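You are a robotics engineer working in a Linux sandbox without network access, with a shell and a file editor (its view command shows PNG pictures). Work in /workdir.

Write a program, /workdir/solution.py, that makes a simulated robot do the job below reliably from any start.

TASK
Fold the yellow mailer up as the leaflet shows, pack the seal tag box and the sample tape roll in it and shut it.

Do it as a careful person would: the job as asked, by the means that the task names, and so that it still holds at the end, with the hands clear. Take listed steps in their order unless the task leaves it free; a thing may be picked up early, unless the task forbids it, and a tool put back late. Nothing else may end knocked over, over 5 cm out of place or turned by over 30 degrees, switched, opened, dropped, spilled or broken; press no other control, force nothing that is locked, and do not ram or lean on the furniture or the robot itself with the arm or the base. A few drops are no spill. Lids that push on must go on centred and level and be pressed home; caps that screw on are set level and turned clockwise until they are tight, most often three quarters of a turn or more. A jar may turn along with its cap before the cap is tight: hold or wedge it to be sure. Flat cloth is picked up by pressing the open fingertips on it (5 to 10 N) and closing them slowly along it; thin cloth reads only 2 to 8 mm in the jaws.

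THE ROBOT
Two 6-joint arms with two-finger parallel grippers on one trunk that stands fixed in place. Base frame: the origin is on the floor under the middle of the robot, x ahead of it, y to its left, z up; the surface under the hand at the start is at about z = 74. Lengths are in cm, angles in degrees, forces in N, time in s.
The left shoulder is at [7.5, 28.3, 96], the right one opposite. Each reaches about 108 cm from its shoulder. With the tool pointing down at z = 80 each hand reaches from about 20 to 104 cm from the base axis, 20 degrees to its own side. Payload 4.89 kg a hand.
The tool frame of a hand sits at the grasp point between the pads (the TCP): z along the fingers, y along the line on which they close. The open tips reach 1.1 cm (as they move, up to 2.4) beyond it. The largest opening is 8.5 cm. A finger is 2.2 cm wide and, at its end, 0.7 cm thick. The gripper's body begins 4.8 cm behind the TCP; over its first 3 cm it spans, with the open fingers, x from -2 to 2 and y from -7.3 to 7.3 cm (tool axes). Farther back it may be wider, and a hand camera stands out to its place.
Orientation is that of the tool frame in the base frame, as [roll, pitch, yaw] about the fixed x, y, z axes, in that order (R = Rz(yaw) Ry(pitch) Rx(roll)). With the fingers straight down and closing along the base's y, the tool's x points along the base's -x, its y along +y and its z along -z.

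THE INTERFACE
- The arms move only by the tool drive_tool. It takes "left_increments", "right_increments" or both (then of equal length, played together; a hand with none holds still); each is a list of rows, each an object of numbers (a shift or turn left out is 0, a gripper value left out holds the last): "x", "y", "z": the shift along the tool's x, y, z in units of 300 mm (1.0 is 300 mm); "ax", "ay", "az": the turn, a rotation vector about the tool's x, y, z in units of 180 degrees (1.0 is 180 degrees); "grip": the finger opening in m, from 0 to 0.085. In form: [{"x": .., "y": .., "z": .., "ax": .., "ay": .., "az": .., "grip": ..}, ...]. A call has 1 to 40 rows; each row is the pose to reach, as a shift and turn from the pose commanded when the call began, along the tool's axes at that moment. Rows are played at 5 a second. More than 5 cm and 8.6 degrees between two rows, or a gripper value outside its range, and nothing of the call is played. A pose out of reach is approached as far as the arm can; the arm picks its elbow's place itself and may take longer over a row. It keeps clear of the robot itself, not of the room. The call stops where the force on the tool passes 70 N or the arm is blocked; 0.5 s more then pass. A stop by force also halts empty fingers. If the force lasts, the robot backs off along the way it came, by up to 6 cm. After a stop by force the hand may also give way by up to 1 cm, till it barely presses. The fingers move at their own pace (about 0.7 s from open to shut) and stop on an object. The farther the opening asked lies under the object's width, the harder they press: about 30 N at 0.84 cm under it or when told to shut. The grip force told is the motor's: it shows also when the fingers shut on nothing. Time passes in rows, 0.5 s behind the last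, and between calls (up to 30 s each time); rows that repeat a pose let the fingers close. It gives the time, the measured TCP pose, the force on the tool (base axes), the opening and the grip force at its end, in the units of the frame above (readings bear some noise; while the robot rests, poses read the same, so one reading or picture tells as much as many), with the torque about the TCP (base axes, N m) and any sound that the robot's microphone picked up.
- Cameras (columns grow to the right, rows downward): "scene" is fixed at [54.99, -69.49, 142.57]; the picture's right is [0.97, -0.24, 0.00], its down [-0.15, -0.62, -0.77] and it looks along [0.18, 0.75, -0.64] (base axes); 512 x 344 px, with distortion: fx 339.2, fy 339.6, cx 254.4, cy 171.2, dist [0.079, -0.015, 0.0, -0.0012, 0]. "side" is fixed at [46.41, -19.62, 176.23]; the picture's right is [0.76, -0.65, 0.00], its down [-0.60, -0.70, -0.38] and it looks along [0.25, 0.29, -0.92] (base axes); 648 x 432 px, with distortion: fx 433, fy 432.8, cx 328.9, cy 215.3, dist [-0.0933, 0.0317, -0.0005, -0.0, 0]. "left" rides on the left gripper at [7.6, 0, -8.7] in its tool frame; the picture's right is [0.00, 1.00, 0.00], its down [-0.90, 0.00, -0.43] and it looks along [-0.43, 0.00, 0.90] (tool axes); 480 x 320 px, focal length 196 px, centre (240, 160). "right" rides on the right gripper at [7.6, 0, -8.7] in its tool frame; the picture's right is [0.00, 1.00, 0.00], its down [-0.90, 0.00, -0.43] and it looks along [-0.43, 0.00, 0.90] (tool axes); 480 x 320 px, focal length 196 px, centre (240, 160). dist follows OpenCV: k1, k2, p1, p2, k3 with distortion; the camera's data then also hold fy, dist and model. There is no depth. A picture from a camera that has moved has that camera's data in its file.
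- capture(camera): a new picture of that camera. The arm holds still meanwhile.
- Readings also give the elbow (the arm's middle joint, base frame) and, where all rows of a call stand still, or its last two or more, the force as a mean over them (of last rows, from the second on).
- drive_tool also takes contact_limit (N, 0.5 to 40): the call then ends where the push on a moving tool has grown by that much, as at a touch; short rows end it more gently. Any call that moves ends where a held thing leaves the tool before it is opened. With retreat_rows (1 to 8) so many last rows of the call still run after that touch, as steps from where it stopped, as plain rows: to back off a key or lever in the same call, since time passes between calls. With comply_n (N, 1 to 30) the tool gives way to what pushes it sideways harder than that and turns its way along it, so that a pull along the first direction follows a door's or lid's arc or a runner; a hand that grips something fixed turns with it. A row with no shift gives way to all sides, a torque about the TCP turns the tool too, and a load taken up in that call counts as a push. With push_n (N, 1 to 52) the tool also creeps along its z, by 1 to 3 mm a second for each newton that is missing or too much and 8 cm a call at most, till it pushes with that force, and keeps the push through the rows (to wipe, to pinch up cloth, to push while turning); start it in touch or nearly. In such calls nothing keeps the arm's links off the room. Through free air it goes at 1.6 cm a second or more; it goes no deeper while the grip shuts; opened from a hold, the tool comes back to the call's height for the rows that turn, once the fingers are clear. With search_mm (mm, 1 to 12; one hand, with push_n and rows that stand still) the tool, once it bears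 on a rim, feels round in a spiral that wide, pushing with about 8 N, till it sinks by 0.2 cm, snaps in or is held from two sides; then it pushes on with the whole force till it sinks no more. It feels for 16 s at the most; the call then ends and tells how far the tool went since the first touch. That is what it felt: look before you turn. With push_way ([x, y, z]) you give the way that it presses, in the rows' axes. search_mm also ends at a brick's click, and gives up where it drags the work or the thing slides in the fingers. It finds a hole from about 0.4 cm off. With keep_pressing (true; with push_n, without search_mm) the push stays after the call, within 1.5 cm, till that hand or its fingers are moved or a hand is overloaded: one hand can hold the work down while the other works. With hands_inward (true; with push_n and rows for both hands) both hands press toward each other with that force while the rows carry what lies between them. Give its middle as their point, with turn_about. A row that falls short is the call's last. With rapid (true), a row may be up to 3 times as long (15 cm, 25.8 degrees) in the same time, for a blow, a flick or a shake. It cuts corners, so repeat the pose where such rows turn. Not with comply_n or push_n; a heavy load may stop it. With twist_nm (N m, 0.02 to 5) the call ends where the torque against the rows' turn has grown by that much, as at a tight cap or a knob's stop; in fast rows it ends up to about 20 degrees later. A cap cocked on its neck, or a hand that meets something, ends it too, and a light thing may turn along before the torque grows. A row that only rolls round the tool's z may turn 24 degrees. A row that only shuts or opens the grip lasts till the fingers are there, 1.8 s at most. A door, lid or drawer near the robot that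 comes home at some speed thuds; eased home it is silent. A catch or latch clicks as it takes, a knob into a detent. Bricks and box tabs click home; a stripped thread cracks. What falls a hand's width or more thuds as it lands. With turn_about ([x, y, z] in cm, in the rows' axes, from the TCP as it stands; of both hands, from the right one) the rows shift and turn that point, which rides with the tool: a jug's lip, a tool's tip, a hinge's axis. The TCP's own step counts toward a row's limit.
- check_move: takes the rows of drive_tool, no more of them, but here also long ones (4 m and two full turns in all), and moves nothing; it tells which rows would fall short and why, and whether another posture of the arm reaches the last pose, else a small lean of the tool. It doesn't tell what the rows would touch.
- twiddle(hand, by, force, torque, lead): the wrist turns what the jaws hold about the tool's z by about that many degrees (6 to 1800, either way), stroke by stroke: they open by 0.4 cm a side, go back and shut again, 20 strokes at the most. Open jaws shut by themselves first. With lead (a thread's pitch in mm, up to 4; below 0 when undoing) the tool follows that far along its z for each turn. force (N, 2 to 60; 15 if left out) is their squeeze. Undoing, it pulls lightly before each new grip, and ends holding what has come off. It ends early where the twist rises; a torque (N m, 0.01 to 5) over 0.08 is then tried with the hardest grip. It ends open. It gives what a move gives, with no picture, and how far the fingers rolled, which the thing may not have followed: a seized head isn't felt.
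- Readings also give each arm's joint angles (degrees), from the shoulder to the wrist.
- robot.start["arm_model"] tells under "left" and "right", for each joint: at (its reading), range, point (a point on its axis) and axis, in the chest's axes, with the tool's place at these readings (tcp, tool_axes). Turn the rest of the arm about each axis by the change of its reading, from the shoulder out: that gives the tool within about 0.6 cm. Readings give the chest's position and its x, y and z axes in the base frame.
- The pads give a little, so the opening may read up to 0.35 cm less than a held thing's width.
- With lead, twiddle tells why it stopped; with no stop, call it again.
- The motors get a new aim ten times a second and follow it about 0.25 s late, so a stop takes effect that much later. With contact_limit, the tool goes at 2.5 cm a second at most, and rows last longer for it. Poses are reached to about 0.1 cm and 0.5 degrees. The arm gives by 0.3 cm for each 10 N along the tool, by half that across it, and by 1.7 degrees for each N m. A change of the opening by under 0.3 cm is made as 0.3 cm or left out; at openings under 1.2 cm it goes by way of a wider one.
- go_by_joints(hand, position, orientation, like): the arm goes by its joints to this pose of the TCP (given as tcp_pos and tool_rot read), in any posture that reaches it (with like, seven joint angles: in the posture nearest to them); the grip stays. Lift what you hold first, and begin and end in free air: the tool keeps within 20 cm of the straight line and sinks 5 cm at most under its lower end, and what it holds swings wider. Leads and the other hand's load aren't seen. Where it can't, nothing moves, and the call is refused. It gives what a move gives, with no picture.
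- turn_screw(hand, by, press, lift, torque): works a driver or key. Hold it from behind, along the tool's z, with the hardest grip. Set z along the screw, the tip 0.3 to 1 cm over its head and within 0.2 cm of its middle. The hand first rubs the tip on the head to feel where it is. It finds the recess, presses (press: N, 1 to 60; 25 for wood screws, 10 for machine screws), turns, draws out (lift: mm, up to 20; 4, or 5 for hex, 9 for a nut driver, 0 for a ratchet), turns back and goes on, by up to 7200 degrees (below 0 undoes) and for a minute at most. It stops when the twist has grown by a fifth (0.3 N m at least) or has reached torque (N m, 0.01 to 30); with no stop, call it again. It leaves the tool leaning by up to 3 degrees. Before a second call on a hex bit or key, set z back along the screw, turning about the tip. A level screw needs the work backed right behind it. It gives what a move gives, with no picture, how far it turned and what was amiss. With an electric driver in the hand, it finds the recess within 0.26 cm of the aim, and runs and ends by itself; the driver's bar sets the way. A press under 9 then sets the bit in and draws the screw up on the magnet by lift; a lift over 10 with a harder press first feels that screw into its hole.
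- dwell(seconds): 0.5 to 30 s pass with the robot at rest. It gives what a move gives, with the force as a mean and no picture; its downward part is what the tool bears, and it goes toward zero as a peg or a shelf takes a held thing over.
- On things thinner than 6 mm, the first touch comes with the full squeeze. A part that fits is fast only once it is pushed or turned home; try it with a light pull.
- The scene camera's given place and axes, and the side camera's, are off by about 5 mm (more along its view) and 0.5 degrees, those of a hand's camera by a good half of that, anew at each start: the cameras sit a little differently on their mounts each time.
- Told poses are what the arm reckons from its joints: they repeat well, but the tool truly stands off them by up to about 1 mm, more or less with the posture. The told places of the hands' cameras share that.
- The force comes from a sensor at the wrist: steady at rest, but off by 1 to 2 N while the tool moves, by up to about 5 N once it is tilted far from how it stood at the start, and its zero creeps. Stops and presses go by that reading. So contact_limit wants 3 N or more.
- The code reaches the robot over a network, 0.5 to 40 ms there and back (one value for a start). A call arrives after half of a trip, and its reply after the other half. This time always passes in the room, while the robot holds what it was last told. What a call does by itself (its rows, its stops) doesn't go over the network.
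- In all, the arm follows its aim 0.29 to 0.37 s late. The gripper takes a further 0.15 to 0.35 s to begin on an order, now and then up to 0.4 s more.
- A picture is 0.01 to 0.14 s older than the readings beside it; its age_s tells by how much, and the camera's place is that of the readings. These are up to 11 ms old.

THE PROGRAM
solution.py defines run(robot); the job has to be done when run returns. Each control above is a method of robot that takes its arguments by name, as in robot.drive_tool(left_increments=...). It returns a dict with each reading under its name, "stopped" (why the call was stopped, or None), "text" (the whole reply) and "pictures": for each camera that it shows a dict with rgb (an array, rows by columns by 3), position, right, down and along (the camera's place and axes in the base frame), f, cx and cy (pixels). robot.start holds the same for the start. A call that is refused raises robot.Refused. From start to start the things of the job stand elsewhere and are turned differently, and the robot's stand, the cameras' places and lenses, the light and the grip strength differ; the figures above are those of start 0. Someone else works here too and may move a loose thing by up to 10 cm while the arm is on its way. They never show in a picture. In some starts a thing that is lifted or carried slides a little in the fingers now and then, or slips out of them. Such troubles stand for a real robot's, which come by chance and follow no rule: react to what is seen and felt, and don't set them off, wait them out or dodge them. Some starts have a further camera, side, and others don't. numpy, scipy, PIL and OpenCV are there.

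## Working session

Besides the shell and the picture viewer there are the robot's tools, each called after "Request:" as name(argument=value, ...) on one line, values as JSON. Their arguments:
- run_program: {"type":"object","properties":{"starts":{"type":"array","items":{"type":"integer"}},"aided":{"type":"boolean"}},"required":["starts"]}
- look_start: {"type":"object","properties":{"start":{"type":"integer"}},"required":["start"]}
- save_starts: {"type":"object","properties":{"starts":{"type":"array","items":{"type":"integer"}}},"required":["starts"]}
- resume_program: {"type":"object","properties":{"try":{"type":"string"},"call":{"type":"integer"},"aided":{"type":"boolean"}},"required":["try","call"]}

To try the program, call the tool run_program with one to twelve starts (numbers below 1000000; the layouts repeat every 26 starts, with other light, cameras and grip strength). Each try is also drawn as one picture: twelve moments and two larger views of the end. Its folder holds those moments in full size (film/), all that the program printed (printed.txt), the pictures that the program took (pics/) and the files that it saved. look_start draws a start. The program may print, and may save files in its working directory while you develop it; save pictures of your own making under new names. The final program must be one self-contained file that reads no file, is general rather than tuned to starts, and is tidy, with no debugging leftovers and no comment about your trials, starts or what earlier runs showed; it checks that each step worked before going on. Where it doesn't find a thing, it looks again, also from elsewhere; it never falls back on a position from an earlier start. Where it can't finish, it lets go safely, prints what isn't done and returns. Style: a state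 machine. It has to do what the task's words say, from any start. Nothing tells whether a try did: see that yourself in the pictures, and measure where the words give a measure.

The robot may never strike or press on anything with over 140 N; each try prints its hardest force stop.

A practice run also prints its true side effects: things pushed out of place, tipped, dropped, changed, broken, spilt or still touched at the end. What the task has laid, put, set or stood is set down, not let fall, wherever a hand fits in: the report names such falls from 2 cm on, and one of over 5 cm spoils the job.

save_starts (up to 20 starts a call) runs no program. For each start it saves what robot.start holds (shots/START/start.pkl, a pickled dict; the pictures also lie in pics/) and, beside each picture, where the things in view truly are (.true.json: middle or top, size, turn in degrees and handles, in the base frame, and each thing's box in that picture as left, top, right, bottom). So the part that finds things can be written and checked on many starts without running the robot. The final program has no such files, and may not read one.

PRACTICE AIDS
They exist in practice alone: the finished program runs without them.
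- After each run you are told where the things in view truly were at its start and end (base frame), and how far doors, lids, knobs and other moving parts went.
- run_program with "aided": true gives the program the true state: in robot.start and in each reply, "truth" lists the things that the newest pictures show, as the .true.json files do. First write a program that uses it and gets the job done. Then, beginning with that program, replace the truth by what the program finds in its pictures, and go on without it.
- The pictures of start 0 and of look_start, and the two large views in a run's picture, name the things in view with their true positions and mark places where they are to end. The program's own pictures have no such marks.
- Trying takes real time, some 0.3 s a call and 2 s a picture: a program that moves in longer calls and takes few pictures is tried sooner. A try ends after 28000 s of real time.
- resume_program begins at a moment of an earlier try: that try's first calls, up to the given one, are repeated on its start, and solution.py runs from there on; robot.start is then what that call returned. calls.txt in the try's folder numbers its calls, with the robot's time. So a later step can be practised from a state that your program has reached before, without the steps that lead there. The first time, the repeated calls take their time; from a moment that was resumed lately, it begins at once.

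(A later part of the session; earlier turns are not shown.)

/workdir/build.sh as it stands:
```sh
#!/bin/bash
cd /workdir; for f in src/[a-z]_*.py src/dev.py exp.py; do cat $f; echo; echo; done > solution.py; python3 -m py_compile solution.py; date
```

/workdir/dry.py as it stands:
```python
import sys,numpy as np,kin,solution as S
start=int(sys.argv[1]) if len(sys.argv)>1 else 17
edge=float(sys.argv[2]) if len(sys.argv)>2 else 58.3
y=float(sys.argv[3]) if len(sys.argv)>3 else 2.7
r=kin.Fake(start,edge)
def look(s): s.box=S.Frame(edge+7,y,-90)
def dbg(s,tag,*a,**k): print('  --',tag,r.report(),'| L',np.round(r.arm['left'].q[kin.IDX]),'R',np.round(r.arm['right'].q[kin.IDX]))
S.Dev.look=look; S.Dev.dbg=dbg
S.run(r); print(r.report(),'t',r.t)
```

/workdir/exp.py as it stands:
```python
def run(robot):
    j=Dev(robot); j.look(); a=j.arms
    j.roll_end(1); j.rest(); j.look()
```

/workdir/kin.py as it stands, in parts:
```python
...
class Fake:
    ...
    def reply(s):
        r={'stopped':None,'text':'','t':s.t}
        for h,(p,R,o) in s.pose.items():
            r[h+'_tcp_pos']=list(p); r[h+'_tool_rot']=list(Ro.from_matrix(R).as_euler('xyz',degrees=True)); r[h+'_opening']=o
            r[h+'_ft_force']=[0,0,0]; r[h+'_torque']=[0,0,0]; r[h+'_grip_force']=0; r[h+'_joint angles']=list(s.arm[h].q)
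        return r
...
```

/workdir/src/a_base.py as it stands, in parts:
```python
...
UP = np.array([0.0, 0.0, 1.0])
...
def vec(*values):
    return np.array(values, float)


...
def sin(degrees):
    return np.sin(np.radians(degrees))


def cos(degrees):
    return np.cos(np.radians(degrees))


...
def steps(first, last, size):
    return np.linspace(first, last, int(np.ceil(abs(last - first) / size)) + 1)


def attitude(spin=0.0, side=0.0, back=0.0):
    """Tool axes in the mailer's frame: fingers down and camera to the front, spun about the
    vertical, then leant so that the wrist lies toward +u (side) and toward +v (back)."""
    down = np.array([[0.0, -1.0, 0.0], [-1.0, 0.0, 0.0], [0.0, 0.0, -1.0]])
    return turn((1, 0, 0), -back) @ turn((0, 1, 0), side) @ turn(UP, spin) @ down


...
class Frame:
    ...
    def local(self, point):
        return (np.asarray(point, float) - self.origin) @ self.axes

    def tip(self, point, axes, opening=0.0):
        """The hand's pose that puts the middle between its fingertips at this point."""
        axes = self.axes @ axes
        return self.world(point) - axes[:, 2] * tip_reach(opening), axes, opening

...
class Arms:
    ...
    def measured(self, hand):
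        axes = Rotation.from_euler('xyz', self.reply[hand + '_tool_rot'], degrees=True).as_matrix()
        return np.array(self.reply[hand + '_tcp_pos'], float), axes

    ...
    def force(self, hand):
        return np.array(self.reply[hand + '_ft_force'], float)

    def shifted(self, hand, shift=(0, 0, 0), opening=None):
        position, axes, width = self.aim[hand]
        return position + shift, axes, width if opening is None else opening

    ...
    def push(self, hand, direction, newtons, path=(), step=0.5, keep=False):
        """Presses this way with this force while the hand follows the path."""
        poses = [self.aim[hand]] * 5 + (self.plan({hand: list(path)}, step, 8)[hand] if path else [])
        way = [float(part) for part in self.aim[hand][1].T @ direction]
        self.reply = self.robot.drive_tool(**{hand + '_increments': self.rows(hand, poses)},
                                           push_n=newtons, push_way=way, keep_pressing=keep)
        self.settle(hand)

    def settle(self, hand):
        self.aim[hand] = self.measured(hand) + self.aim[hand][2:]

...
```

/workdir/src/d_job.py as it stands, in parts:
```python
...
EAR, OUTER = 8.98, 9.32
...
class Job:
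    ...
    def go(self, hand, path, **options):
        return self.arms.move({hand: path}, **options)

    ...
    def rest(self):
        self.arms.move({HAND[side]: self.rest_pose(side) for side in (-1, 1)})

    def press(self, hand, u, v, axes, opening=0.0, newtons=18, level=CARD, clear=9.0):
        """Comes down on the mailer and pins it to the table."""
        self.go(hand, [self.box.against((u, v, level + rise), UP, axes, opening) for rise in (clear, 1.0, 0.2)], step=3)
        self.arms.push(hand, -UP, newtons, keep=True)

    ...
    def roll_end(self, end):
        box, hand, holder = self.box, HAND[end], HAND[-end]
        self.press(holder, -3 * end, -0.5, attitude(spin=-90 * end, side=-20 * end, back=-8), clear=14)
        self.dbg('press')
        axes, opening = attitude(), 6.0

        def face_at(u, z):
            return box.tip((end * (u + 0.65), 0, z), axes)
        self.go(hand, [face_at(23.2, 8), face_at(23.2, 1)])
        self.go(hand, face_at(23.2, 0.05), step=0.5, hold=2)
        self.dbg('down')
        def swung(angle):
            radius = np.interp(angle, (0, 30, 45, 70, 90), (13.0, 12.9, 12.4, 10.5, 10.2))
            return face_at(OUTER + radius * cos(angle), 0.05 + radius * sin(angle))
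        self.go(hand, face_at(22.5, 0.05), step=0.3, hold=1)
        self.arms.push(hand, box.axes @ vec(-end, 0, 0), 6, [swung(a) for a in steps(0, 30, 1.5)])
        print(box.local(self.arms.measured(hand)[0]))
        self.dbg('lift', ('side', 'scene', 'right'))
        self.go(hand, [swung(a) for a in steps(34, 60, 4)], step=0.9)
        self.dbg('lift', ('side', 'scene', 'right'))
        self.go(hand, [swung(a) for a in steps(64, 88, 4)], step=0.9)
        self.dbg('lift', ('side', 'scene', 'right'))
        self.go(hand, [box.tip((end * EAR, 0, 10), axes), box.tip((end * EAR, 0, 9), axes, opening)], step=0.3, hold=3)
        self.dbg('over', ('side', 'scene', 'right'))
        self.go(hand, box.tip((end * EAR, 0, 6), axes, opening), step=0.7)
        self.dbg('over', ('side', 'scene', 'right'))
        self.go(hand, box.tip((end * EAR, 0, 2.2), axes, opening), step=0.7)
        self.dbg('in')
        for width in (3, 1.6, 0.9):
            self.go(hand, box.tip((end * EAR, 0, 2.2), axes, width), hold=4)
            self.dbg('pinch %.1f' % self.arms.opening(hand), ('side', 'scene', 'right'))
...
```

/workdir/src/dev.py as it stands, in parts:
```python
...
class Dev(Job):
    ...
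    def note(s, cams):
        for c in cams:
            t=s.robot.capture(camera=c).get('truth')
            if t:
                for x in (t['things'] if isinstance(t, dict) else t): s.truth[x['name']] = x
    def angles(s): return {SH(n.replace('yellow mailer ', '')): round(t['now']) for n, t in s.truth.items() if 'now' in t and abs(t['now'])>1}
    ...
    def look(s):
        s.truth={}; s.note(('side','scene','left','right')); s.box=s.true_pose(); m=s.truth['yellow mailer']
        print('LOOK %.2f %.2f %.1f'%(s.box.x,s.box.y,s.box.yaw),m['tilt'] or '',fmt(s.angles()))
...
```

```bash
cd /workdir && for r in 005 006 007 008 009; do echo == $r; cut -c1-150 runs/${r}_start17/printed.txt | tail -14; done; sed -n '/^def run/,$p' runs/006_start17/solution.py | head -50
```

```text
== 005
hold p [-5.42  0.01  2.35] F [-0.4 -4.3 13.7] op 0.0  {} [73.3, 2.7, 74.1] -93.0 0
u22.70 p [22.74  2.42  2.47] F [ 0.2 -0.2  0.2] op 0.0  {} [73.3, 2.7, 74.1] -93.0 0
u22.63 p [22.64  2.42  2.41] F [ 0.5 -0.3  0.2] op 0.0  {} [73.3, 2.7, 74.1] -93.0 0
u22.56 p [22.59  2.43  2.46] F [ 1.8 -0.1  0. ] op 0.0  {} [73.3, 2.7, 74.1] -93.0 0
u22.49 p [22.55  2.42  2.4 ] F [ 3.3 -0.4  0.7] op 0.0  {} [73.3, 2.7, 74.1] -93.0 0
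u22.42 p [22.5   2.46  2.44] F [ 4.8 -0.7 -0.1] op 0.0  {} [73.3, 2.7, 74.1] -93.0 0
u22.35 p [22.5   2.46  2.44] F [ 4.8 -0.6 -0.1] op 0.0  {} [73.3, 2.7, 74.1] -93.0 0
z0.20 p [22.51  2.51  2.57] F [ 5.3 -0.9  0. ] op 0.0  {'right outer wall': 0.3, 'right wall top': 0.5, 'right inner wall': 0.4} [73.3, 2.7, 74.1] -93
z0.40 p [22.46  2.47  2.84] F [ 5.8  0.9 -0.2] op 0.0  {'right outer wall': 0.3, 'right wall top': 1.7, 'right inner wall': 1.7} [73.3, 2.7, 74.1] -93
z0.70 p [22.47  2.49  3.13] F [ 4.   1.9 -0.1] op 0.0  {'right outer wall': 1.3, 'right wall top': 2.0, 'right inner wall': 1.9} [73.3, 2.7, 74.1] -93
z1.00 p [22.42  2.48  3.37] F [ 4.7 -0.6  0.2] op 0.0  {'right outer wall': 1.3, 'right wall top': 3.1, 'right inner wall': 2.9} [73.3, 2.7, 74.1] -93
z1.50 p [22.38  2.49  3.89] F [3.7 0.  0.1] op 0.0  {'right outer wall': 2.5, 'right wall top': 4.2, 'right inner wall': 4.0} [73.3, 2.7, 74.1] -93.0 
z2.00 p [22.29  2.48  4.38] F [ 4.1 -0.4  0.2] op 0.0  {'right outer wall': 4.0, 'right wall top': 5.1, 'right inner wall': 4.8} [73.3, 2.7, 74.1] -93
z3.00 p [22.05  2.48  5.4 ] F [3.1 0.1 0.2] op 0.0  {'right outer wall': 6.9, 'right wall top': 7.1, 'right inner wall': 6.6} [73.3, 2.7, 74.1] -93.0 
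== 006
push90 p [ 4.98 -6.49  7.09] F [ 0.1 -0.4  0.3] op 0.0  {'front wall': 1.2, 'right front ear': 0.0, 'back wall': 0.0} [73.4, 2.6, 74.1] -92.0 0
free p [  5.03 -13.11   5.95] F [ 0.1 -0.2  0.4] op 0.0  {'front wall': 1.2, 'right front ear': 0.0, 'back wall': 0.0} [73.4, 2.6, 74.1] -92.0 0
later p [  5.03 -13.11   5.95] F [ 0.1 -0.2  0.4] op 0.0  {'front wall': 1.2, 'right front ear': 0.0, 'back wall': 0.0} [73.5, 2.6, 74.1] -92.0 0
later p [  5.03 -13.11   5.95] F [ 0.1 -0.2  0.4] op 0.0  {'front wall': 1.1, 'right front ear': 0.0, 'back wall': 0.0} [73.5, 2.7, 74.1] -92.0 0
push105 p [ 5.01 -5.26  6.99] F [ 0.3 -0.4  0.3] op 0.0  {'front wall': 1.1, 'right front ear': 0.0, 'back wall': 0.0} [73.5, 2.7, 74.1] -92.0 0
free p [  4.99 -13.04   5.93] F [ 0.1 -0.2  0.3] op 0.0  {'front wall': 1.1, 'right front ear': 0.0, 'back wall': 0.0} [73.5, 2.7, 74.1] -92.0 0
push120 p [ 5.01 -4.23  6.58] F [-0.1 -0.1  0.2] op 0.0  {'front wall': 1.1, 'right front ear': 0.0, 'back wall': 0.0} [73.5, 2.7, 74.1] -92.0 0
free p [  4.98 -13.07   5.93] F [ 0.3 -0.2  0.4] op 0.0  {'front wall': 1.1, 'right front ear': 0.0, 'back wall': 0.0} [73.5, 2.7, 74.1] -92.0 0
push135 p [ 5.03 -3.24  5.89] F [ 0.1 -0.7  0.3] op 0.0  {'front wall': 1.1, 'right front ear': -0.0, 'back wall': 0.0} [73.5, 2.7, 74.1] -92.0 0
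free p [  4.98 -13.07   5.92] F [ 0.2 -0.2  0.1] op 0.0  {'front wall': 1.1, 'right front ear': -0.0, 'back wall': 0.0} [73.5, 2.7, 74.1] -92.0 0
later p [  4.98 -13.07   5.92] F [ 0.2 -0.2  0.1] op 0.0  {'front wall': 1.1, 'right front ear': -0.0, 'back wall': 0.0} [73.5, 2.7, 74.1] -92.0 0
later p [  4.98 -13.07   5.92] F [ 0.2 -0.2  0.1] op 0.0  {'front wall': 1.1, 'right front ear': -0.0, 'back wall': 0.0} [73.5, 2.7, 74.1] -92.0 0
push150 p [ 5.04 -2.49  4.93] F [ 0.  -0.2  0.4] op 0.0  {'front wall': 1.1, 'right front ear': -0.0, 'back wall': 0.0} [73.5, 2.7, 74.1] -92.0 0
free p [  5.01 -13.06   5.95] F [-0.2 -0.2  0.6] op 0.0  {'front wall': 1.1, 'right front ear': -0.0, 'back wall': 0.0} [73.5, 2.7, 74.1] -92.0 0
== 007
push90 p [ 2.97 -6.48  7.05] F [ 0.2 -0.5  0.4] op 0.0  {'front wall': 0.1, 'right front ear': -0.0, 'back wall': -0.0} [73.3, 2.7, 74.1] -93.0 0
free p [  2.98 -12.98   5.89] F [-0.1 -0.3  0.4] op 0.0  {'front wall': 0.1, 'right front ear': -0.0, 'back wall': -0.0} [73.3, 2.7, 74.1] -93.0 0
later p [  2.98 -12.98   5.89] F [-0.1 -0.3  0.4] op 0.0  {'front wall': 0.1, 'right front ear': -0.0, 'back wall': -0.0} [73.3, 2.7, 74.1] -93.0 0
later p [  2.98 -12.98   5.89] F [-0.1 -0.3  0.4] op 0.0  {'front wall': 0.1, 'right front ear': -0.0, 'back wall': -0.0} [73.3, 2.7, 74.1] -93.0 0
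push105 p [ 3.02 -5.27  6.93] F [ 0.3 -0.4  0.3] op 0.0  {'front wall': 0.1, 'right front ear': -0.0, 'back wall': -0.0} [73.3, 2.7, 74.1] -93.0 0
free p [  3.   -13.04   5.9 ] F [-0.1 -0.1  0.1] op 0.0  {'front wall': 0.1, 'right front ear': -0.0, 'back wall': -0.0} [73.4, 2.7, 74.1] -93.0 0
push120 p [ 2.96 -4.16  6.58] F [-0.  -0.3  0.5] op 0.0  {'front wall': 0.1, 'right front ear': -0.0, 'back wall': -0.0} [73.4, 2.7, 74.1] -93.0 0
free p [  3.02 -13.02   5.88] F [ 0.2 -0.2  0.5] op 0.0  {'front wall': 0.1, 'right front ear': -0.0, 'back wall': -0.0} [73.4, 2.7, 74.1] -93.0 0
push135 p [ 2.98 -3.24  5.84] F [ 0.1 -0.4  0.3] op 0.0  {'front wall': 0.1, 'right front ear': -0.0, 'back wall': -0.0} [73.4, 2.7, 74.1] -93.0 0
free p [  2.99 -13.05   5.9 ] F [ 0.2 -0.1  0.3] op 0.0  {'front wall': 0.1, 'right front ear': -0.0, 'back wall': -0.0} [73.4, 2.7, 74.1] -93.0 0
later p [  2.99 -13.05   5.9 ] F [ 0.2 -0.1  0.3] op 0.0  {'front wall': 0.1, 'right front ear': -0.0, 'back wall': -0.0} [73.4, 2.7, 74.1] -93.0 0
later p [  2.99 -13.05   5.9 ] F [ 0.2 -0.1  0.3] op 0.0  {'front wall': 0.1, 'right front ear': -0.0, 'back wall': -0.0} [73.4, 2.8, 74.1] -93.0 0
push150 p [ 2.98 -2.45  4.92] F [-0.2 -0.5  0.3] op 0.0  {'front wall': 0.1, 'right front ear': -0.0, 'back wall': -0.0} [73.4, 2.8, 74.1] -93.0 0
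free p [  2.96 -13.02   5.93] F [-0.2 -0.2  0.7] op 0.0  {'front wall': 0.1, 'right front ear': -0.0, 'back wall': -0.0} [73.4, 2.8, 74.1] -93.0 0
== 008
hold p [-5.98  3.12  2.26] F [ 1.6 -4.6 28.7]  [] [73.3, 2.7] -93.0 
th0 p [  3.   -12.27   2.43] F [  2.6 -10.3   2.9]  [-0.0, 0.0, -0.0] [73.3, 2.7] -92.0 
th2 p [  3.01 -12.2    2.5 ] F [ 2.3 -8.1 -0.8]  [0.8, 0.0, -0.0] [73.4, 2.7] -92.0 
th4 p [  3.03 -12.15   2.73] F [ 2.3 -7.8 -1. ]  [3.1, 0.0, -0.0] [73.4, 2.7] -92.0 
th7 p [  3.01 -12.14   3.  ] F [ 2.2 -7.7 -1.5]  [5.5, 0.0, -0.0] [73.4, 2.7] -92.0 
th10 p [  3.02 -12.07   3.34] F [ 1.8 -6.9 -2.2]  [8.7, 0.0, -0.0] [73.4, 2.7] -92.0 
th15 p [  2.95 -11.81   4.01] F [ 0.1 -0.3  0.2]  [0.0, 0.0, -0.0] [73.4, 2.7] -92.0 
th20 p [  2.99 -11.6    4.56] F [ 0.3 -0.5  0.3]  [0.0, 0.0, -0.0] [73.4, 2.7] -92.0 
th30 p [  2.97 -11.17   5.48] F [ 0.1 -0.3  0.2]  [0.0, 0.0, -0.0] [73.4, 2.7] -92.0 
th45 p [  2.98 -10.22   6.78] F [ 0.4 -0.3  0.2]  [0.0, 0.0, -0.0] [73.4, 2.7] -92.0 
th60 p [ 2.98 -8.97  7.77] F [-0.1 -0.5  0.3]  [0.0, 0.0, -0.0] [73.4, 2.7] -92.0 
== 009
hold p [-3.15  3.16  2.21] F [ 1.7 -3.8 31.4]  [] [73.3, 2.7] -93.0 
th0 p [  3.02 -11.72   2.41] F [ 1.8 -9.4  2.6]  [-0.0, 0.0, -0.0] [73.3, 2.7] -93.0 
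th4 p [  3.   -11.7    2.71] F [ 1.3 -9.1 -0.5]  [2.6, 0.0, -0.0] [73.3, 2.7] -93.0 
th7 p [  3.   -11.69   2.98] F [ 1.2 -8.7 -0.7]  [5.4, 0.0, -0.0] [73.3, 2.7] -93.0 
th10 p [  3.01 -11.66   3.27] F [ 1.  -8.  -1.1]  [8.0, 0.0, -0.0] [73.3, 2.7] -93.0 
th13 p [  2.99 -11.58   3.62] F [ 1.  -7.2 -2. ]  [11.3, 0.0, -0.0] [73.3, 2.7] -93.0 
th16 p [  2.99 -11.49   3.94] F [ 0.9 -7.8 -2.3]  [14.2, -0.0, -0.0] [73.3, 2.7] -93.0 
th20 p [  3.   -11.07   4.54] F [ 0.  -0.5  0.2]  [0.0, 0.0, -0.0] [73.3, 2.7] -93.0 
th25 p [  2.99 -10.9    5.06] F [ 0.2 -0.6  0.1]  [0.0, 0.0, -0.0] [73.3, 2.7] -93.0 
th30 p [  2.96 -10.67   5.5 ] F [ 0.1 -0.5 -0.1]  [0.0, 0.0, -0.0] [73.3, 2.7] -93.0 
th40 p [  3.   -10.01   6.42] F [ 0.  -0.6  0. ]  [0.1, 0.0, -0.0] [73.3, 2.7] -93.0 
def run(robot):
    g = Rig(robot); g.setm(73.28,2.68,-92.71); M = g.M
    Dl = M @ frame([0,0,-1],[0,-1,0])
    Ll = M @ frame([np.sin(.8),0,-np.cos(.8)],[0,1,0]) 
    Ll = M @ frame([np.sin(.8),0,-np.cos(.8)],[0,-1,0]) 
    g.move(left=[g.tip((-6,3,20),Ll), g.tip((-6,3,1.2),Ll)], right=[g.tip((5,-14,20),Dl), g.tip((5,-14,1),Dl)])
    r = g.move(left=(None,None,0), hold=3, kw=dict(push_n=20, push_way=list(Ll.T@[0,0,-1]), keep_pressing=True)); g.rep('hold','left')
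    N=['front wall','right front ear','back wall']
    v=-12.6
    while v<-11.6:
        g.move(right=g.tip((5,v,0),Dl),hold=2,step=.5); g.rep('v%.2f'%v,'right',cam=None)
        if (M.T@g.force('right'))[1]<-3: break
        v+=.07
    L=6.17; e=-v-5.16-L
    def at(th):
        t=np.radians(th)
        return g.tip((5,-5.16-L*np.cos(t)-.15*np.sin(t)-e,L*np.sin(t)),Dl)
    for th in (5,10,20,30,45,60):
        g.move(right=at(th),hold=2,step=.3); g.rep('th%d'%th,'right',N)
    def push(th,r=4.5):
        t=np.radians(th)
        if th<90: return g.tip((5,-5.16-L*np.cos(t)-.15-1.1,4),Dl)
        return g.tip((5,-5.16-r*np.cos(t)-.15*np.sin(t)-1.1,.15+r*np.sin(t)-.15*np.cos(t)),Dl)
    g.move(right=g.tip((5,-13,5),Dl),hold=2,step=.5); g.rep('free','right',N)
    g.move(right=g.tip((5,-13,2),Dl),hold=2,step=1)
    for th in (90,105,120,135,150):
        g.move(right=[push(a) for a in range(90,th+1,5)],hold=2,step=.5); g.rep('push%d'%th,'right',N)
        g.move(right=[push(a) for a in range(th,89,-5)]+[g.tip((5,-13,3.5),Dl)],hold=2,step=1); g.rep('free','right',N)
        if th in (90,135):
            for k in range(2): robot.dwell(seconds=15); g.rep('later','right',N)
```

```bash
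cd /workdir && python3 - <<'EOF'
s=open('/workdir/src/d_job.py').read()
s=s.replace("return box.tip((end * (u + 0.65), 0, z), axes)","return box.tip((end * (u + 0.5), np.interp(z, (8.5, 10), (-2.6, 0)), z), axes)")
s=s.replace("self.go(hand, face_at(23.2, 0.05), step=0.5, hold=2)","self.go(hand, face_at(23.2, 0.0), step=0.5, hold=2)")
s=s.replace("self.go(hand, face_at(22.5, 0.05), step=0.3, hold=1)","self.go(hand, face_at(22.2, 0.0), step=0.3, hold=1)")
s=s.replace("(13.0, 12.9, 12.4, 10.5, 10.2))","(12.8, 12.7, 12.2, 10.5, 10.2))").replace("0.05 + radius * sin(angle)","radius * sin(angle)")
s=s.replace("[swung(a) for a in steps(0, 30, 1.5)])","[swung(a) for a in np.r_[steps(0, 4, 0.5), steps(5, 30, 1.3)]])")
open('/workdir/src/d_job.py','w').write(s)
EOF
./build.sh; python3 dry.py | tail -2
```

```text
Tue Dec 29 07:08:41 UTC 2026
  -- pinch 0.9  | L [ 14.  39. 104. 156.  72. -76.] R [ 20.  41.  89. 130.  90.  20.]
 t 42.3
```

Request:
resume_program(try="016_start17", call=124, aided=true)

```text
start 17: the program ran to its end; ended at 299 s after 57 calls; force stops 0; side effects: none; picture: runs/020_start17/film.png
truly, at the start (base frame, cm): yellow mailer middle [73.3, 2.7, 74.1], turned -93.0 degrees; seal tag box middle [83.5, 32.9, 74.8], turned -37.0 degrees; yellow mailer inside top [73.7, 2.7, 74.3], turned -93.0 degrees; sample tape roll middle [74.7, -29.5, 74.9], turned -14.0 degrees; yellow mailer right front ear middle [64.7, -8.2, 74.1], turned to -0.0 degrees (shut 90.0, open 0.0); yellow mailer right inner wall middle [72.4, -16.4, 74.1], turned to -0.0 degrees (shut 90.0, open 0.0); yellow mailer right wall top middle [72.6, -13.1, 74.1], turned to -0.0 degrees (shut 90.0, open 0.0); yellow mailer right outer wall middle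 [72.7, -9.7, 74.1], turned to -0.0 degrees (shut 90.0, open 0.0); yellow mailer left inner wall middle [74.2, 21.7, 74.1], turned to -0.0 degrees (shut 90.0, open 0.0); yellow mailer front wall middle [65.1, 3.1, 74.1], turned to 0.0 degrees (shut 90.0, open 0.0); yellow mailer left front ear middle [65.8, 14.3, 74.1], turned to -0.0 degrees (shut 90.0, open 0.0); yellow mailer left wall top middle [74.0, 18.4, 74.1], turned to -0.0 degrees (shut 90.0, open 0.0); yellow mailer left outer wall middle [73.9, 15.1, 74.1], turned to -0.0 degrees (shut 90.0, open 0.0); yellow mailer right back ear middle [80.8, -8.9, 74.1], turned to 0.0 degrees (shut 90.0, open 0.0); yellow mailer left back ear middle [81.9, 13.5, 74.1], turned to 0.0 degrees (shut 90.0, open 0.0); yellow mailer back wall middle [81.5, 2.3, 74.1], turned to -0.0 degrees (shut 90.0, open 0.0)
truly, at the end (base frame, cm): yellow mailer middle [65.3, 3.2, 74.1], turned -88.0 degrees; seal tag box middle [83.5, 32.9, 74.8], turned -37.0 degrees; yellow mailer inside top [65.7, 3.2, 74.3], turned -88.0 degrees; sample tape roll middle [74.7, -29.5, 74.9], turned -14.0 degrees; yellow mailer right lid wing middle [73.4, -6.2, 85.0], turned to 47.0 degrees (shut 90.0, open 0.0); yellow mailer left lid wing middle [74.3, 13.9, 84.4], turned to 0.1 degrees (shut 90.0, open 0.0); yellow mailer right front ear middle [61.8, -6.0, 77.6], turned to 86.3 degrees (shut 90.0, open 0.0); yellow mailer left front ear middle [61.2, 12.2, 77.6], turned to 86.4 degrees (shut 90.0, open 0.0); yellow mailer right inner wall middle [65.9, -15.8, 74.2], turned to 0.0 degrees (shut 90.0, open 0.0); yellow mailer left inner wall middle [64.7, 22.3, 74.2], turned to -0.0 degrees (shut 90.0, open 0.0); yellow mailer right wall top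 middle [65.8, -12.5, 74.2], turned to -0.0 degrees (shut 90.0, open 0.0); yellow mailer left wall top middle [64.8, 19.0, 74.2], turned to -0.0 degrees (shut 90.0, open 0.0); yellow mailer right back ear middle [69.8, -5.8, 77.7], turned to 84.8 degrees (shut 90.0, open 0.0); yellow mailer left back ear middle [69.2, 12.5, 77.7], turned to 85.1 degrees (shut 90.0, open 0.0); yellow mailer right outer wall middle [65.7, -9.2, 74.2], turned to 0.0 degrees (shut 90.0, open 0.0); yellow mailer left outer wall middle [64.9, 15.6, 74.2], turned to 0.0 degrees (shut 90.0, open 0.0)
truly, parts that move: yellow mailer right front ear turns from 90 (shut) to 0 (open) degrees: -0 at the start, -0 to 86.3 on the way, 86.3 at the end; yellow mailer right inner wall turns from 90 (shut) to 0 (open) degrees: -0 at the start, -0 to -0 on the way, 0 at the end; yellow mailer right wall top turns from 90 (shut) to 0 (open) degrees: -0 at the start, -0 to -0 on the way, -0 at the end; yellow mailer right outer wall turns from 90 (shut) to 0 (open) degrees: -0 at the start, -0 to -0 on the way, 0 at the end; yellow mailer left inner wall turns from 90 (shut) to 0 (open) degrees: -0 at the start, -0 to -0 on the way, -0 at the end; yellow mailer front wall turns from 90 (shut) to 0 (open) degrees: 0 at the start, 0 to 73.3 on the way, 73.3 at the end; yellow mailer left front ear turns from 90 (shut) to 0 (open) degrees: -0 at the start, -0 to 86.4 on the way, 86.4 at the end; yellow mailer left wall top turns from 90 (shut) to 0 (open) degrees: -0 at the start, -0 to -0 on the way, -0 at the end
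LOOK 65.30 3.20 -88.2  lbe=85 lfe=86 rbe=85 rfe=86 rlw=47
  press d[0.   0.02] 0.1 t0 bw=68 fw=73 lbe=85 lfe=86 rbe=85 rfe=86 L [-1.7 -4.3 18.2] R [-0.4 -0.1  0.3] 
  down d[0.   0.02] 0.1 t0 bw=68 fw=73 lbe=85 lfe=86 rbe=85 rfe=86 L [-1.6 -3.8 18.2] R [-0.2 -0.3  0.6] 
[15.98 -2.59  8.71]
  lift d[0.   0.02] 0.1 t0 bw=68 fw=73 lbe=85 lfe=86 rbe=85 rfe=86 rlw=47 L [-1.7 -3.8 17.6] R [-0.2 -0.3  0.2] 
  lift d[0.   0.02] 0.1 t0 bw=68 fw=73 lbe=85 lfe=86 rbe=85 rfe=86 rlw=47 L [-1.5 -3.7 17.9] R [-0.1 -0.4  0.2] 
  lift d[0.   0.02] 0.1 t0 bw=68 fw=73 lbe=85 lfe=86 rbe=85 rfe=86 rlw=47 L [-1.3 -3.4 17.8] R [ 0.3 -0.2  0.1] 
  over d[0.   0.02] 0.1 t0 bw=68 fw=73 lbe=85 lfe=86 rbe=85 rfe=86 rlw=47 L [-1.7 -3.2 18.1] R [-0.4 -0.3  0.7] 
  over d[0.   0.02] 0.1 t0 bw=68 fw=73 lbe=85 lfe=86 rbe=85 rfe=86 rlw=47 L [-1.3 -3.1 18.4] R [-0.3 -0.4  0.6] 
  in d[0.   0.02] 0.1 t0 bw=68 fw=73 lbe=85 lfe=86 rbe=85 rfe=86 rlw=47 L [-1.3 -3.1 18.2] R [-0.2  0.   0.9] 
  pinch 3.0 d[0.   0.02] 0.1 t0 bw=68 fw=73 lbe=85 lfe=86 rbe=85 rfe=86 rlw=47 L [-1.6 -3.1 17.9] R [-0.4 -0.1  0.2] 
  pinch 1.6 d[0.   0.02] 0.1 t0 bw=68 fw=73 lbe=85 lfe=86 rbe=85 rfe=86 rlw=47 L [-1.1 -3.2 18.3] R [-0.2 -0.4  0.4] 
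  pinch 0.9 d[0.   0.02] 0.1 t0 bw=68 fw=73 lbe=85 lfe=86 rbe=85 rfe=86 rlw=47 L [-1.5 -3.4 17.8] R [-0.4 -0.3  0.3] 
LOOK 65.30 3.23 -88.2  lbe=85 lfe=86 rbe=85 rfe=86 rlw=47
```

```bash
cd /workdir && cat > exp.py <<'EOF'
def run(robot):
    j=Dev(robot); j.look(); a=j.arms; box=j.box; end=1; hand='right'
    j.press('left', -3 * end, -0.5, attitude(spin=-90 * end, side=-20 * end, back=-8), clear=14)
    axes=attitude()
    def at(u,z,v=-2.6): return box.tip((u+.5,v,z),axes)
    def rep(t):
        j.truth={}; j.note(('right',)); an=j.angles()
        print(t,box.local(a.measured(hand)[0])-[.5,0,2.41],box.axes.T@a.force(hand),[an.get(k) for k in ('row','rwt','riw')],a.reply['stopped'] or '')
    def start():
        j.go(hand,[at(23.2,3),at(23.2,1)]); j.go(hand,at(23.2,0),step=.5,hold=1); j.go(hand,at(22.4,0),step=.4,hold=2); rep('start')
    def arc(u0,z): return at(OUTER+np.sqrt((u0-OUTER)**2-z*z),z)
    j.go(hand,at(23.2,8)); start()
    a.push(hand,box.axes@vec(-1,0,0),6); rep('pushed'); print(a.reply['text'][-300:])
    u0=box.local(a.measured(hand)[0])[0]-.5
    for z in (.3,1,2):
        j.go(hand,arc(u0,z),step=.15); rep('A%.1f'%z)
    j.go(hand,at(24,2)); a.settle(hand); start()
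    j.go(hand,at(21.4,0),step=.15,limit=4); rep('touch')
    u0=box.local(a.measured(hand)[0])[0]-.5-.15
    j.go(hand,at(u0,0),hold=2); rep('load')
    j.go(hand,[arc(u0,z) for z in (.3,.6,1,1.5,2)],step=.2); rep('B')
    j.go(hand,at(24,2)); a.settle(hand); start()
    a.push(hand,box.axes@vec(-1,0,0),6); rep('pushed')
    a.push(hand,box.axes@vec(-1,0,0),6,[a.shifted(hand,2*UP)],step=.15); rep('C')
EOF
./build.sh
```

```text
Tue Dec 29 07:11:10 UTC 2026
```

Request:
resume_program(try="016_start17", call=124, aided=true)

```text
start 17: the program ran to its end; ended at 293 s after 39 calls; force stops 0; side effects: sample mailer is still touched; sample mailer right inner is still touched; picture: runs/021_start17/film.png
truly, at the start (base frame, cm): yellow mailer middle [73.3, 2.7, 74.1], turned -93.0 degrees; seal tag box middle [83.5, 32.9, 74.8], turned -37.0 degrees; yellow mailer inside top [73.7, 2.7, 74.3], turned -93.0 degrees; sample tape roll middle [74.7, -29.5, 74.9], turned -14.0 degrees; yellow mailer right front ear middle [64.7, -8.2, 74.1], turned to -0.0 degrees (shut 90.0, open 0.0); yellow mailer right inner wall middle [72.4, -16.4, 74.1], turned to -0.0 degrees (shut 90.0, open 0.0); yellow mailer right wall top middle [72.6, -13.1, 74.1], turned to -0.0 degrees (shut 90.0, open 0.0); yellow mailer right outer wall middle [72.7, -9.7, 74.1], turned to -0.0 degrees (shut 90.0, open 0.0); yellow mailer left inner wall middle [74.2, 21.7, 74.1], turned to -0.0 degrees (shut 90.0, open 0.0); yellow mailer front wall middle [65.1, 3.1, 74.1], turned to 0.0 degrees (shut 90.0, open 0.0); yellow mailer left front ear middle [65.8, 14.3, 74.1], turned to -0.0 degrees (shut 90.0, open 0.0); yellow mailer left wall top middle [74.0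, 18.4, 74.1], turned to -0.0 degrees (shut 90.0, open 0.0); yellow mailer left outer wall middle [73.9, 15.1, 74.1], turned to -0.0 degrees (shut 90.0, open 0.0); yellow mailer right back ear middle [80.8, -8.9, 74.1], turned to 0.0 degrees (shut 90.0, open 0.0); yellow mailer left back ear middle [81.9, 13.5, 74.1], turned to 0.0 degrees (shut 90.0, open 0.0); yellow mailer back wall middle [81.5, 2.3, 74.1], turned to -0.0 degrees (shut 90.0, open 0.0)
truly, at the end (base frame, cm): yellow mailer middle [65.4, 3.2, 74.1], turned -88.0 degrees; seal tag box middle [83.5, 32.9, 74.8], turned -37.0 degrees; yellow mailer inside top [65.8, 3.3, 74.3], turned -88.0 degrees; sample tape roll middle [74.7, -29.5, 74.9], turned -14.0 degrees; yellow mailer right inner wall middle [66.1, -15.7, 75.5], turned to 5.7 degrees (shut 90.0, open 0.0); yellow mailer left front ear middle [61.2, 12.2, 77.6], turned to 86.4 degrees (shut 90.0, open 0.0); yellow mailer front wall middle [59.4, 3.0, 77.0], turned to 73.3 degrees (shut 90.0, open 0.0); yellow mailer left back ear middle [69.2, 12.6, 77.7], turned to 85.1 degrees (shut 90.0, open 0.0); yellow mailer right wall top middle [66.0, -12.5, 74.6], turned to 6.0 degrees (shut 90.0, open 0.0); yellow mailer back wall middle [71.7, 3.5, 77.0], turned to 67.6 degrees (shut 90.0, open 0.0); yellow mailer left outer wall middle [64.9, 15.6, 74.2], turned to 0.0 degrees (shut 90.0, open 0.0); yellow mailer right outer wall middle [65.8, -9.1, 74.4], turned to 3.9 degrees (shut 90.0, open 0.0); yellow mailer left wall top middle [64.8, 19.0, 74.2], turned to -0.0 degrees (shut 90.0, open 0.0); yellow mailer right front ear middle [61.9, -6.0, 77.6], turned to 86.3 degrees (shut 90.0, open 0.0); yellow mailer lid middle [74.7, 3.6,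 84.4], turned to 0.4 degrees (shut 90.0, open 0.0); yellow mailer right back ear middle [69.9, -5.8, 77.7], turned to 84.7 degrees (shut 90.0, open 0.0)
truly, parts that move: yellow mailer right front ear turns from 90 (shut) to 0 (open) degrees: -0 at the start, -0 to 86.3 on the way, 86.3 at the end; yellow mailer right inner wall turns from 90 (shut) to 0 (open) degrees: -0 at the start, -0 to 7 on the way, 5.7 at the end; yellow mailer right wall top turns from 90 (shut) to 0 (open) degrees: -0 at the start, -0 to 7.2 on the way, 6 at the end; yellow mailer right outer wall turns from 90 (shut) to 0 (open) degrees: -0 at the start, -0 to 4.3 on the way, 3.9 at the end; yellow mailer left inner wall turns from 90 (shut) to 0 (open) degrees: -0 at the start, -0 to -0 on the way, -0 at the end; yellow mailer front wall turns from 90 (shut) to 0 (open) degrees: 0 at the start, 0 to 73.3 on the way, 73.3 at the end; yellow mailer left front ear turns from 90 (shut) to 0 (open) degrees: -0 at the start, -0 to 86.4 on the way, 86.4 at the end; yellow mailer left wall top turns from 90 (shut) to 0 (open) degrees: -0 at the start, -0 to -0 on the way, -0 at the end
LOOK 65.30 3.20 -88.2  lbe=85 lfe=86 rbe=85 rfe=86 rlw=47
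start [22.51 -2.65  0.03] [ 0.49 -0.42  0.6 ] [None, None, None] 
pushed [22.02 -2.64 -0.02] [ 5.66 -1.38  0.8 ] [None, None, None] 
ight_grip_force: 19.3
right_joint angles: [9.1, 35.9, 0.0, 103.5, 139.1, 90.3, 7.3]
right_elbow: [30.51, -37.42, 130.4]
right joints allow a turn about the tool's z of: [160.0, -180.0]
chest position: [-0.04, -0.01, 96.01]
chest axes: [[1.0, 0.0, 0.0005], [0.0, 1.0, 0.0001], [-0.0005, -0.0001, 1.0]]
A0.3 [22.01 -2.6   0.27] [ 5.95 -1.59  0.2 ] [None, 1, None] 
A1.0 [21.93 -2.55  1.  ] [ 5.45 -1.68  0.2 ] [1, 4, 4] 
A2.0 [21.77 -2.55  2.  ] [ 3.57 -0.92  0.2 ] [2, 7, 7] 
start [22.42 -2.62 -0.02] [-0.11 -0.2   1.1 ] [None, None, None] 
   STOP stopped in row 6 (right hand): the force on the tool changed by as much as was asked; the commanded pose now lies on the row's line, as far along as the tool got
touch [22.08 -2.63  0.05] [1.63 0.95 0.3 ] [None, None, None] stopped in row 6 (right hand): the force on the tool changed by as much as was asked; the commanded pose now lies on the row's line, as far along as the tool got
load [22.03 -2.63 -0.03] [ 4.85 -1.66  1.4 ] [None, None, None] 
B [21.81 -2.59  1.93] [ 3.18 -0.6   0.7 ] [4, 5, 5] 
start [22.46 -2.59  0.05] [-0.21 -0.39  0.4 ] [None, None, None] 
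pushed [21.99 -2.63  0.08] [ 6.18 -0.7   0.8 ] [None, None, None] 
C [21.79 -2.58  2.1 ] [ 2.88 -0.59  0.4 ] [4, 6, 6]
```

```bash
cd /workdir
python3 - <<'EOF'
s=open('/workdir/src/d_job.py').read()
old=s[s.index("        def swung(angle):"):s.index("        self.go(hand, [box.tip((end * EAR, 0, 10), axes)")]
new='''        self.go(hand, face_at(22.4, 0.0), step=0.4, hold=2)
        self.arms.push(hand, box.axes @ vec(-end, 0, 0), 6)
        reach = end * box.local(self.arms.measured(hand)[0])[0] - 0.5 - OUTER

        def swung(angle):
            radius = reach - np.interp(angle, (0, 5, 10, 20, 30, 45, 70, 90), (0, 0.05, 0.2, 0.6, 1.1, 1.9, 2.8, 3.0))
            return face_at(OUTER + radius * cos(angle), radius * sin(angle))
        self.go(hand, [swung(a) for a in steps(0, 10, 1)])
        self.dbg('lift', ('side', 'scene', 'right'))
        for k in (10,30,50,70):
            self.go(hand, [swung(a) for a in steps(k, k+20, 3)])
            self.dbg('lift', ('side', 'scene', 'right'))
'''
s=s.replace(old,new)
s=s.replace("self.go(hand, face_at(23.2, 0.0), step=0.5, hold=2)\n        self.dbg('down')","self.go(hand, face_at(23.2, 0.0), step=0.5, hold=1)")
s=s.replace("np.interp(z, (8.5, 10), (-2.6, 0))","np.interp(z, (7.5, 9.7), (-2.6, 0))")
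s=s.replace("[face_at(23.2, 8), face_at(23.2, 1)]","[face_at(23.2, 7), face_at(23.2, 1)]")
s=s.replace("[box.tip((end * EAR, 0, 10), axes), box.tip((end * EAR, 0, 9), axes, opening)]","[box.tip((end * EAR, 0, 9.5), axes), box.tip((end * EAR, 0, 8.5), axes, opening)]")
open('/workdir/src/d_job.py','w').write(s)
EOF
cat > exp.py <<'EOF'
def run(robot):
    j=Dev(robot); j.look(); a=j.arms
    j.roll_end(1); j.rest(); j.look()
EOF
./build.sh; python3 dry.py | tail -2
```

```text
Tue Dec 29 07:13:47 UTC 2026
  -- pinch 0.9  | L [ 14.  39. 104. 156.  72. -76.] R [ 20.  41.  89. 130.  90.  20.]
 t 42.400000000000006
```

Request:
resume_program(try="016_start17", call=124, aided=true)

```text
start 17: the program ran to its end; ended at 298 s after 64 calls; force stops 0; side effects: none; picture: runs/022_start17/film.png
truly, at the start (base frame, cm): yellow mailer middle [73.3, 2.7, 74.1], turned -93.0 degrees; seal tag box middle [83.5, 32.9, 74.8], turned -37.0 degrees; yellow mailer inside top [73.7, 2.7, 74.3], turned -93.0 degrees; sample tape roll middle [74.7, -29.5, 74.9], turned -14.0 degrees; yellow mailer right front ear middle [64.7, -8.2, 74.1], turned to -0.0 degrees (shut 90.0, open 0.0); yellow mailer right inner wall middle [72.4, -16.4, 74.1], turned to -0.0 degrees (shut 90.0, open 0.0); yellow mailer right wall top middle [72.6, -13.1, 74.1], turned to -0.0 degrees (shut 90.0, open 0.0); yellow mailer right outer wall middle [72.7, -9.7, 74.1], turned to -0.0 degrees (shut 90.0, open 0.0); yellow mailer left inner wall middle [74.2, 21.7, 74.1], turned to -0.0 degrees (shut 90.0, open 0.0); yellow mailer front wall middle [65.1, 3.1, 74.1], turned to 0.0 degrees (shut 90.0, open 0.0); yellow mailer left front ear middle [65.8, 14.3, 74.1],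 turned to -0.0 degrees (shut 90.0, open 0.0); yellow mailer left wall top middle [74.0, 18.4, 74.1], turned to -0.0 degrees (shut 90.0, open 0.0); yellow mailer left outer wall middle [73.9, 15.1, 74.1], turned to -0.0 degrees (shut 90.0, open 0.0); yellow mailer right back ear middle [80.8, -8.9, 74.1], turned to 0.0 degrees (shut 90.0, open 0.0); yellow mailer left back ear middle [81.9, 13.5, 74.1], turned to 0.0 degrees (shut 90.0, open 0.0); yellow mailer back wall middle [81.5, 2.3, 74.1], turned to -0.0 degrees (shut 90.0, open 0.0)
truly, at the end (base frame, cm): yellow mailer middle [65.4, 3.2, 74.1], turned -88.0 degrees; seal tag box middle [83.5, 32.9, 74.8], turned -37.0 degrees; yellow mailer inside top [65.8, 3.2, 74.3], turned -88.0 degrees; sample tape roll middle [74.7, -29.5, 74.9], turned -14.0 degrees; yellow mailer right lid wing middle [73.5, -6.2, 85.0], turned to 47.0 degrees (shut 90.0, open 0.0); yellow mailer left lid wing middle [74.4, 13.9, 84.4], turned to 0.1 degrees (shut 90.0, open 0.0); yellow mailer right inner wall middle [66.0, -15.8, 74.7], turned to -0.3 degrees (shut 90.0, open 0.0); yellow mailer right front ear middle [61.8, -6.0, 77.6], turned to 86.3 degrees (shut 90.0, open 0.0); yellow mailer left front ear middle [61.2, 12.2, 77.6], turned to 86.4 degrees (shut 90.0, open 0.0); yellow mailer left inner wall middle [64.7, 22.3, 74.2], turned to -0.0 degrees (shut 90.0, open 0.0); yellow mailer right wall top middle [65.9, -12.6, 74.2], turned to 8.8 degrees (shut 90.0, open 0.0); yellow mailer left wall top middle [64.8, 19.0, 74.2], turned to -0.0 degrees (shut 90.0, open 0.0); yellow mailer right back ear middle [69.8, -5.9, 77.7], turned to 82.4 degrees (shut 90.0, open 0.0); yellow mailer left back ear middle [69.2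, 12.5, 77.7], turned to 85.1 degrees (shut 90.0, open 0.0); yellow mailer right outer wall middle [65.8, -9.2, 74.2], turned to 0.0 degrees (shut 90.0, open 0.0); yellow mailer left outer wall middle [64.9, 15.6, 74.2], turned to 0.0 degrees (shut 90.0, open 0.0)
truly, parts that move: yellow mailer right front ear turns from 90 (shut) to 0 (open) degrees: -0 at the start, -0 to 88.1 on the way, 86.3 at the end; yellow mailer right inner wall turns from 90 (shut) to 0 (open) degrees: -0 at the start, -0.3 to 9.8 on the way, -0.3 at the end; yellow mailer right wall top turns from 90 (shut) to 0 (open) degrees: -0 at the start, -0 to 9.8 on the way, 8.8 at the end; yellow mailer right outer wall turns from 90 (shut) to 0 (open) degrees: -0 at the start, -0 to 0.7 on the way, 0 at the end; yellow mailer left inner wall turns from 90 (shut) to 0 (open) degrees: -0 at the start, -0 to -0 on the way, -0 at the end; yellow mailer front wall turns from 90 (shut) to 0 (open) degrees: 0 at the start, 0 to 73.3 on the way, 73.3 at the end; yellow mailer left front ear turns from 90 (shut) to 0 (open) degrees: -0 at the start, -0 to 86.4 on the way, 86.4 at the end; yellow mailer left wall top turns from 90 (shut) to 0 (open) degrees: -0 at the start, -0 to -0 on the way, -0 at the end
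LOOK 65.30 3.20 -88.2  lbe=85 lfe=86 rbe=85 rfe=86 rlw=47
  press d[0.   0.02] 0.1 t0 bw=68 fw=73 lbe=85 lfe=86 rbe=85 rfe=86 L [-1.4 -4.3 17.5] R [-0.4 -0.3  0.6] 
  lift d[-0.02  0.02] -0.0 t0 bw=68 fw=73 lbe=85 lfe=86 rbe=85 rfe=86 riw=10 rwt=10 L [-2.3 -3.9 17.8] R [ 5.8 -1.3  1.3] 
  lift d[-0.04  0.02] -0.0 t0 bw=68 fw=73 lbe=85 lfe=86 rbe=85 rfe=86 rwt=9 L [-2.  -3.9 17.8] R [-0.1 -0.3  0.3] 
  lift d[-0.02  0.02] -0.0 t0 bw=68 fw=73 lbe=85 lfe=86 rbe=85 rfe=86 rlw=47 rwt=9 L [-2.  -3.5 17.3] R [-0.1 -0.6  0.4] 
  lift d[-0.02  0.02] -0.0 t0 bw=68 fw=73 lbe=85 lfe=86 rbe=85 rfe=86 rlw=47 rwt=9 L [-1.8 -3.6 17.5] R [-0.1 -0.1  0.3] 
  lift d[-0.02  0.02] -0.0 t0 bw=68 fw=73 lbe=85 lfe=86 rbe=85 rfe=86 rlw=47 rwt=9 L [-2.2 -3.2 17.5] R [-0.1  0.1  0.5] 
  over d[-0.02  0.02] -0.0 t0 bw=68 fw=73 lbe=85 lfe=86 rbe=85 rfe=86 rlw=47 rwt=9 L [-2.  -3.2 17.5] R [-0.4  0.2  0.9] 
  over d[-0.02  0.02] -0.0 t0 bw=68 fw=73 lbe=85 lfe=86 rbe=85 rfe=86 rlw=47 rwt=9 L [-2.  -3.3 17.5] R [-0.7 -0.4  1.1] 
  in d[-0.02  0.02] -0.0 t0 bw=68 fw=73 lbe=85 lfe=86 rbe=85 rfe=86 rlw=47 rwt=9 L [-2.1 -3.6 17.7] R [0.1 0.2 1.3] 
  pinch 3.0 d[-0.02  0.02] -0.0 t0 bw=68 fw=73 lbe=85 lfe=86 rbe=85 rfe=86 rlw=47 rwt=9 L [-2.  -2.7 17.5] R [-0.5  0.   0.4] 
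  pinch 1.6 d[-0.02  0.02] -0.0 t0 bw=68 fw=73 lbe=85 lfe=86 rbe=85 rfe=86 rlw=47 rwt=9 L [-1.7 -2.6 17.4] R [-0.5  0.1  0.3] 
  pinch 0.9 d[-0.02  0.04] 0.2 t0 bw=68 fw=73 lbe=85 lfe=86 rbe=85 rfe=88 rlw=47 rwt=9 L [-1.9 -2.9 17.8] R [-0.5 -0.1  0.4] 
LOOK 65.37 3.20 -87.8  lbe=85 lfe=86 rbe=82 rfe=86 rlw=47 rwt=9
```

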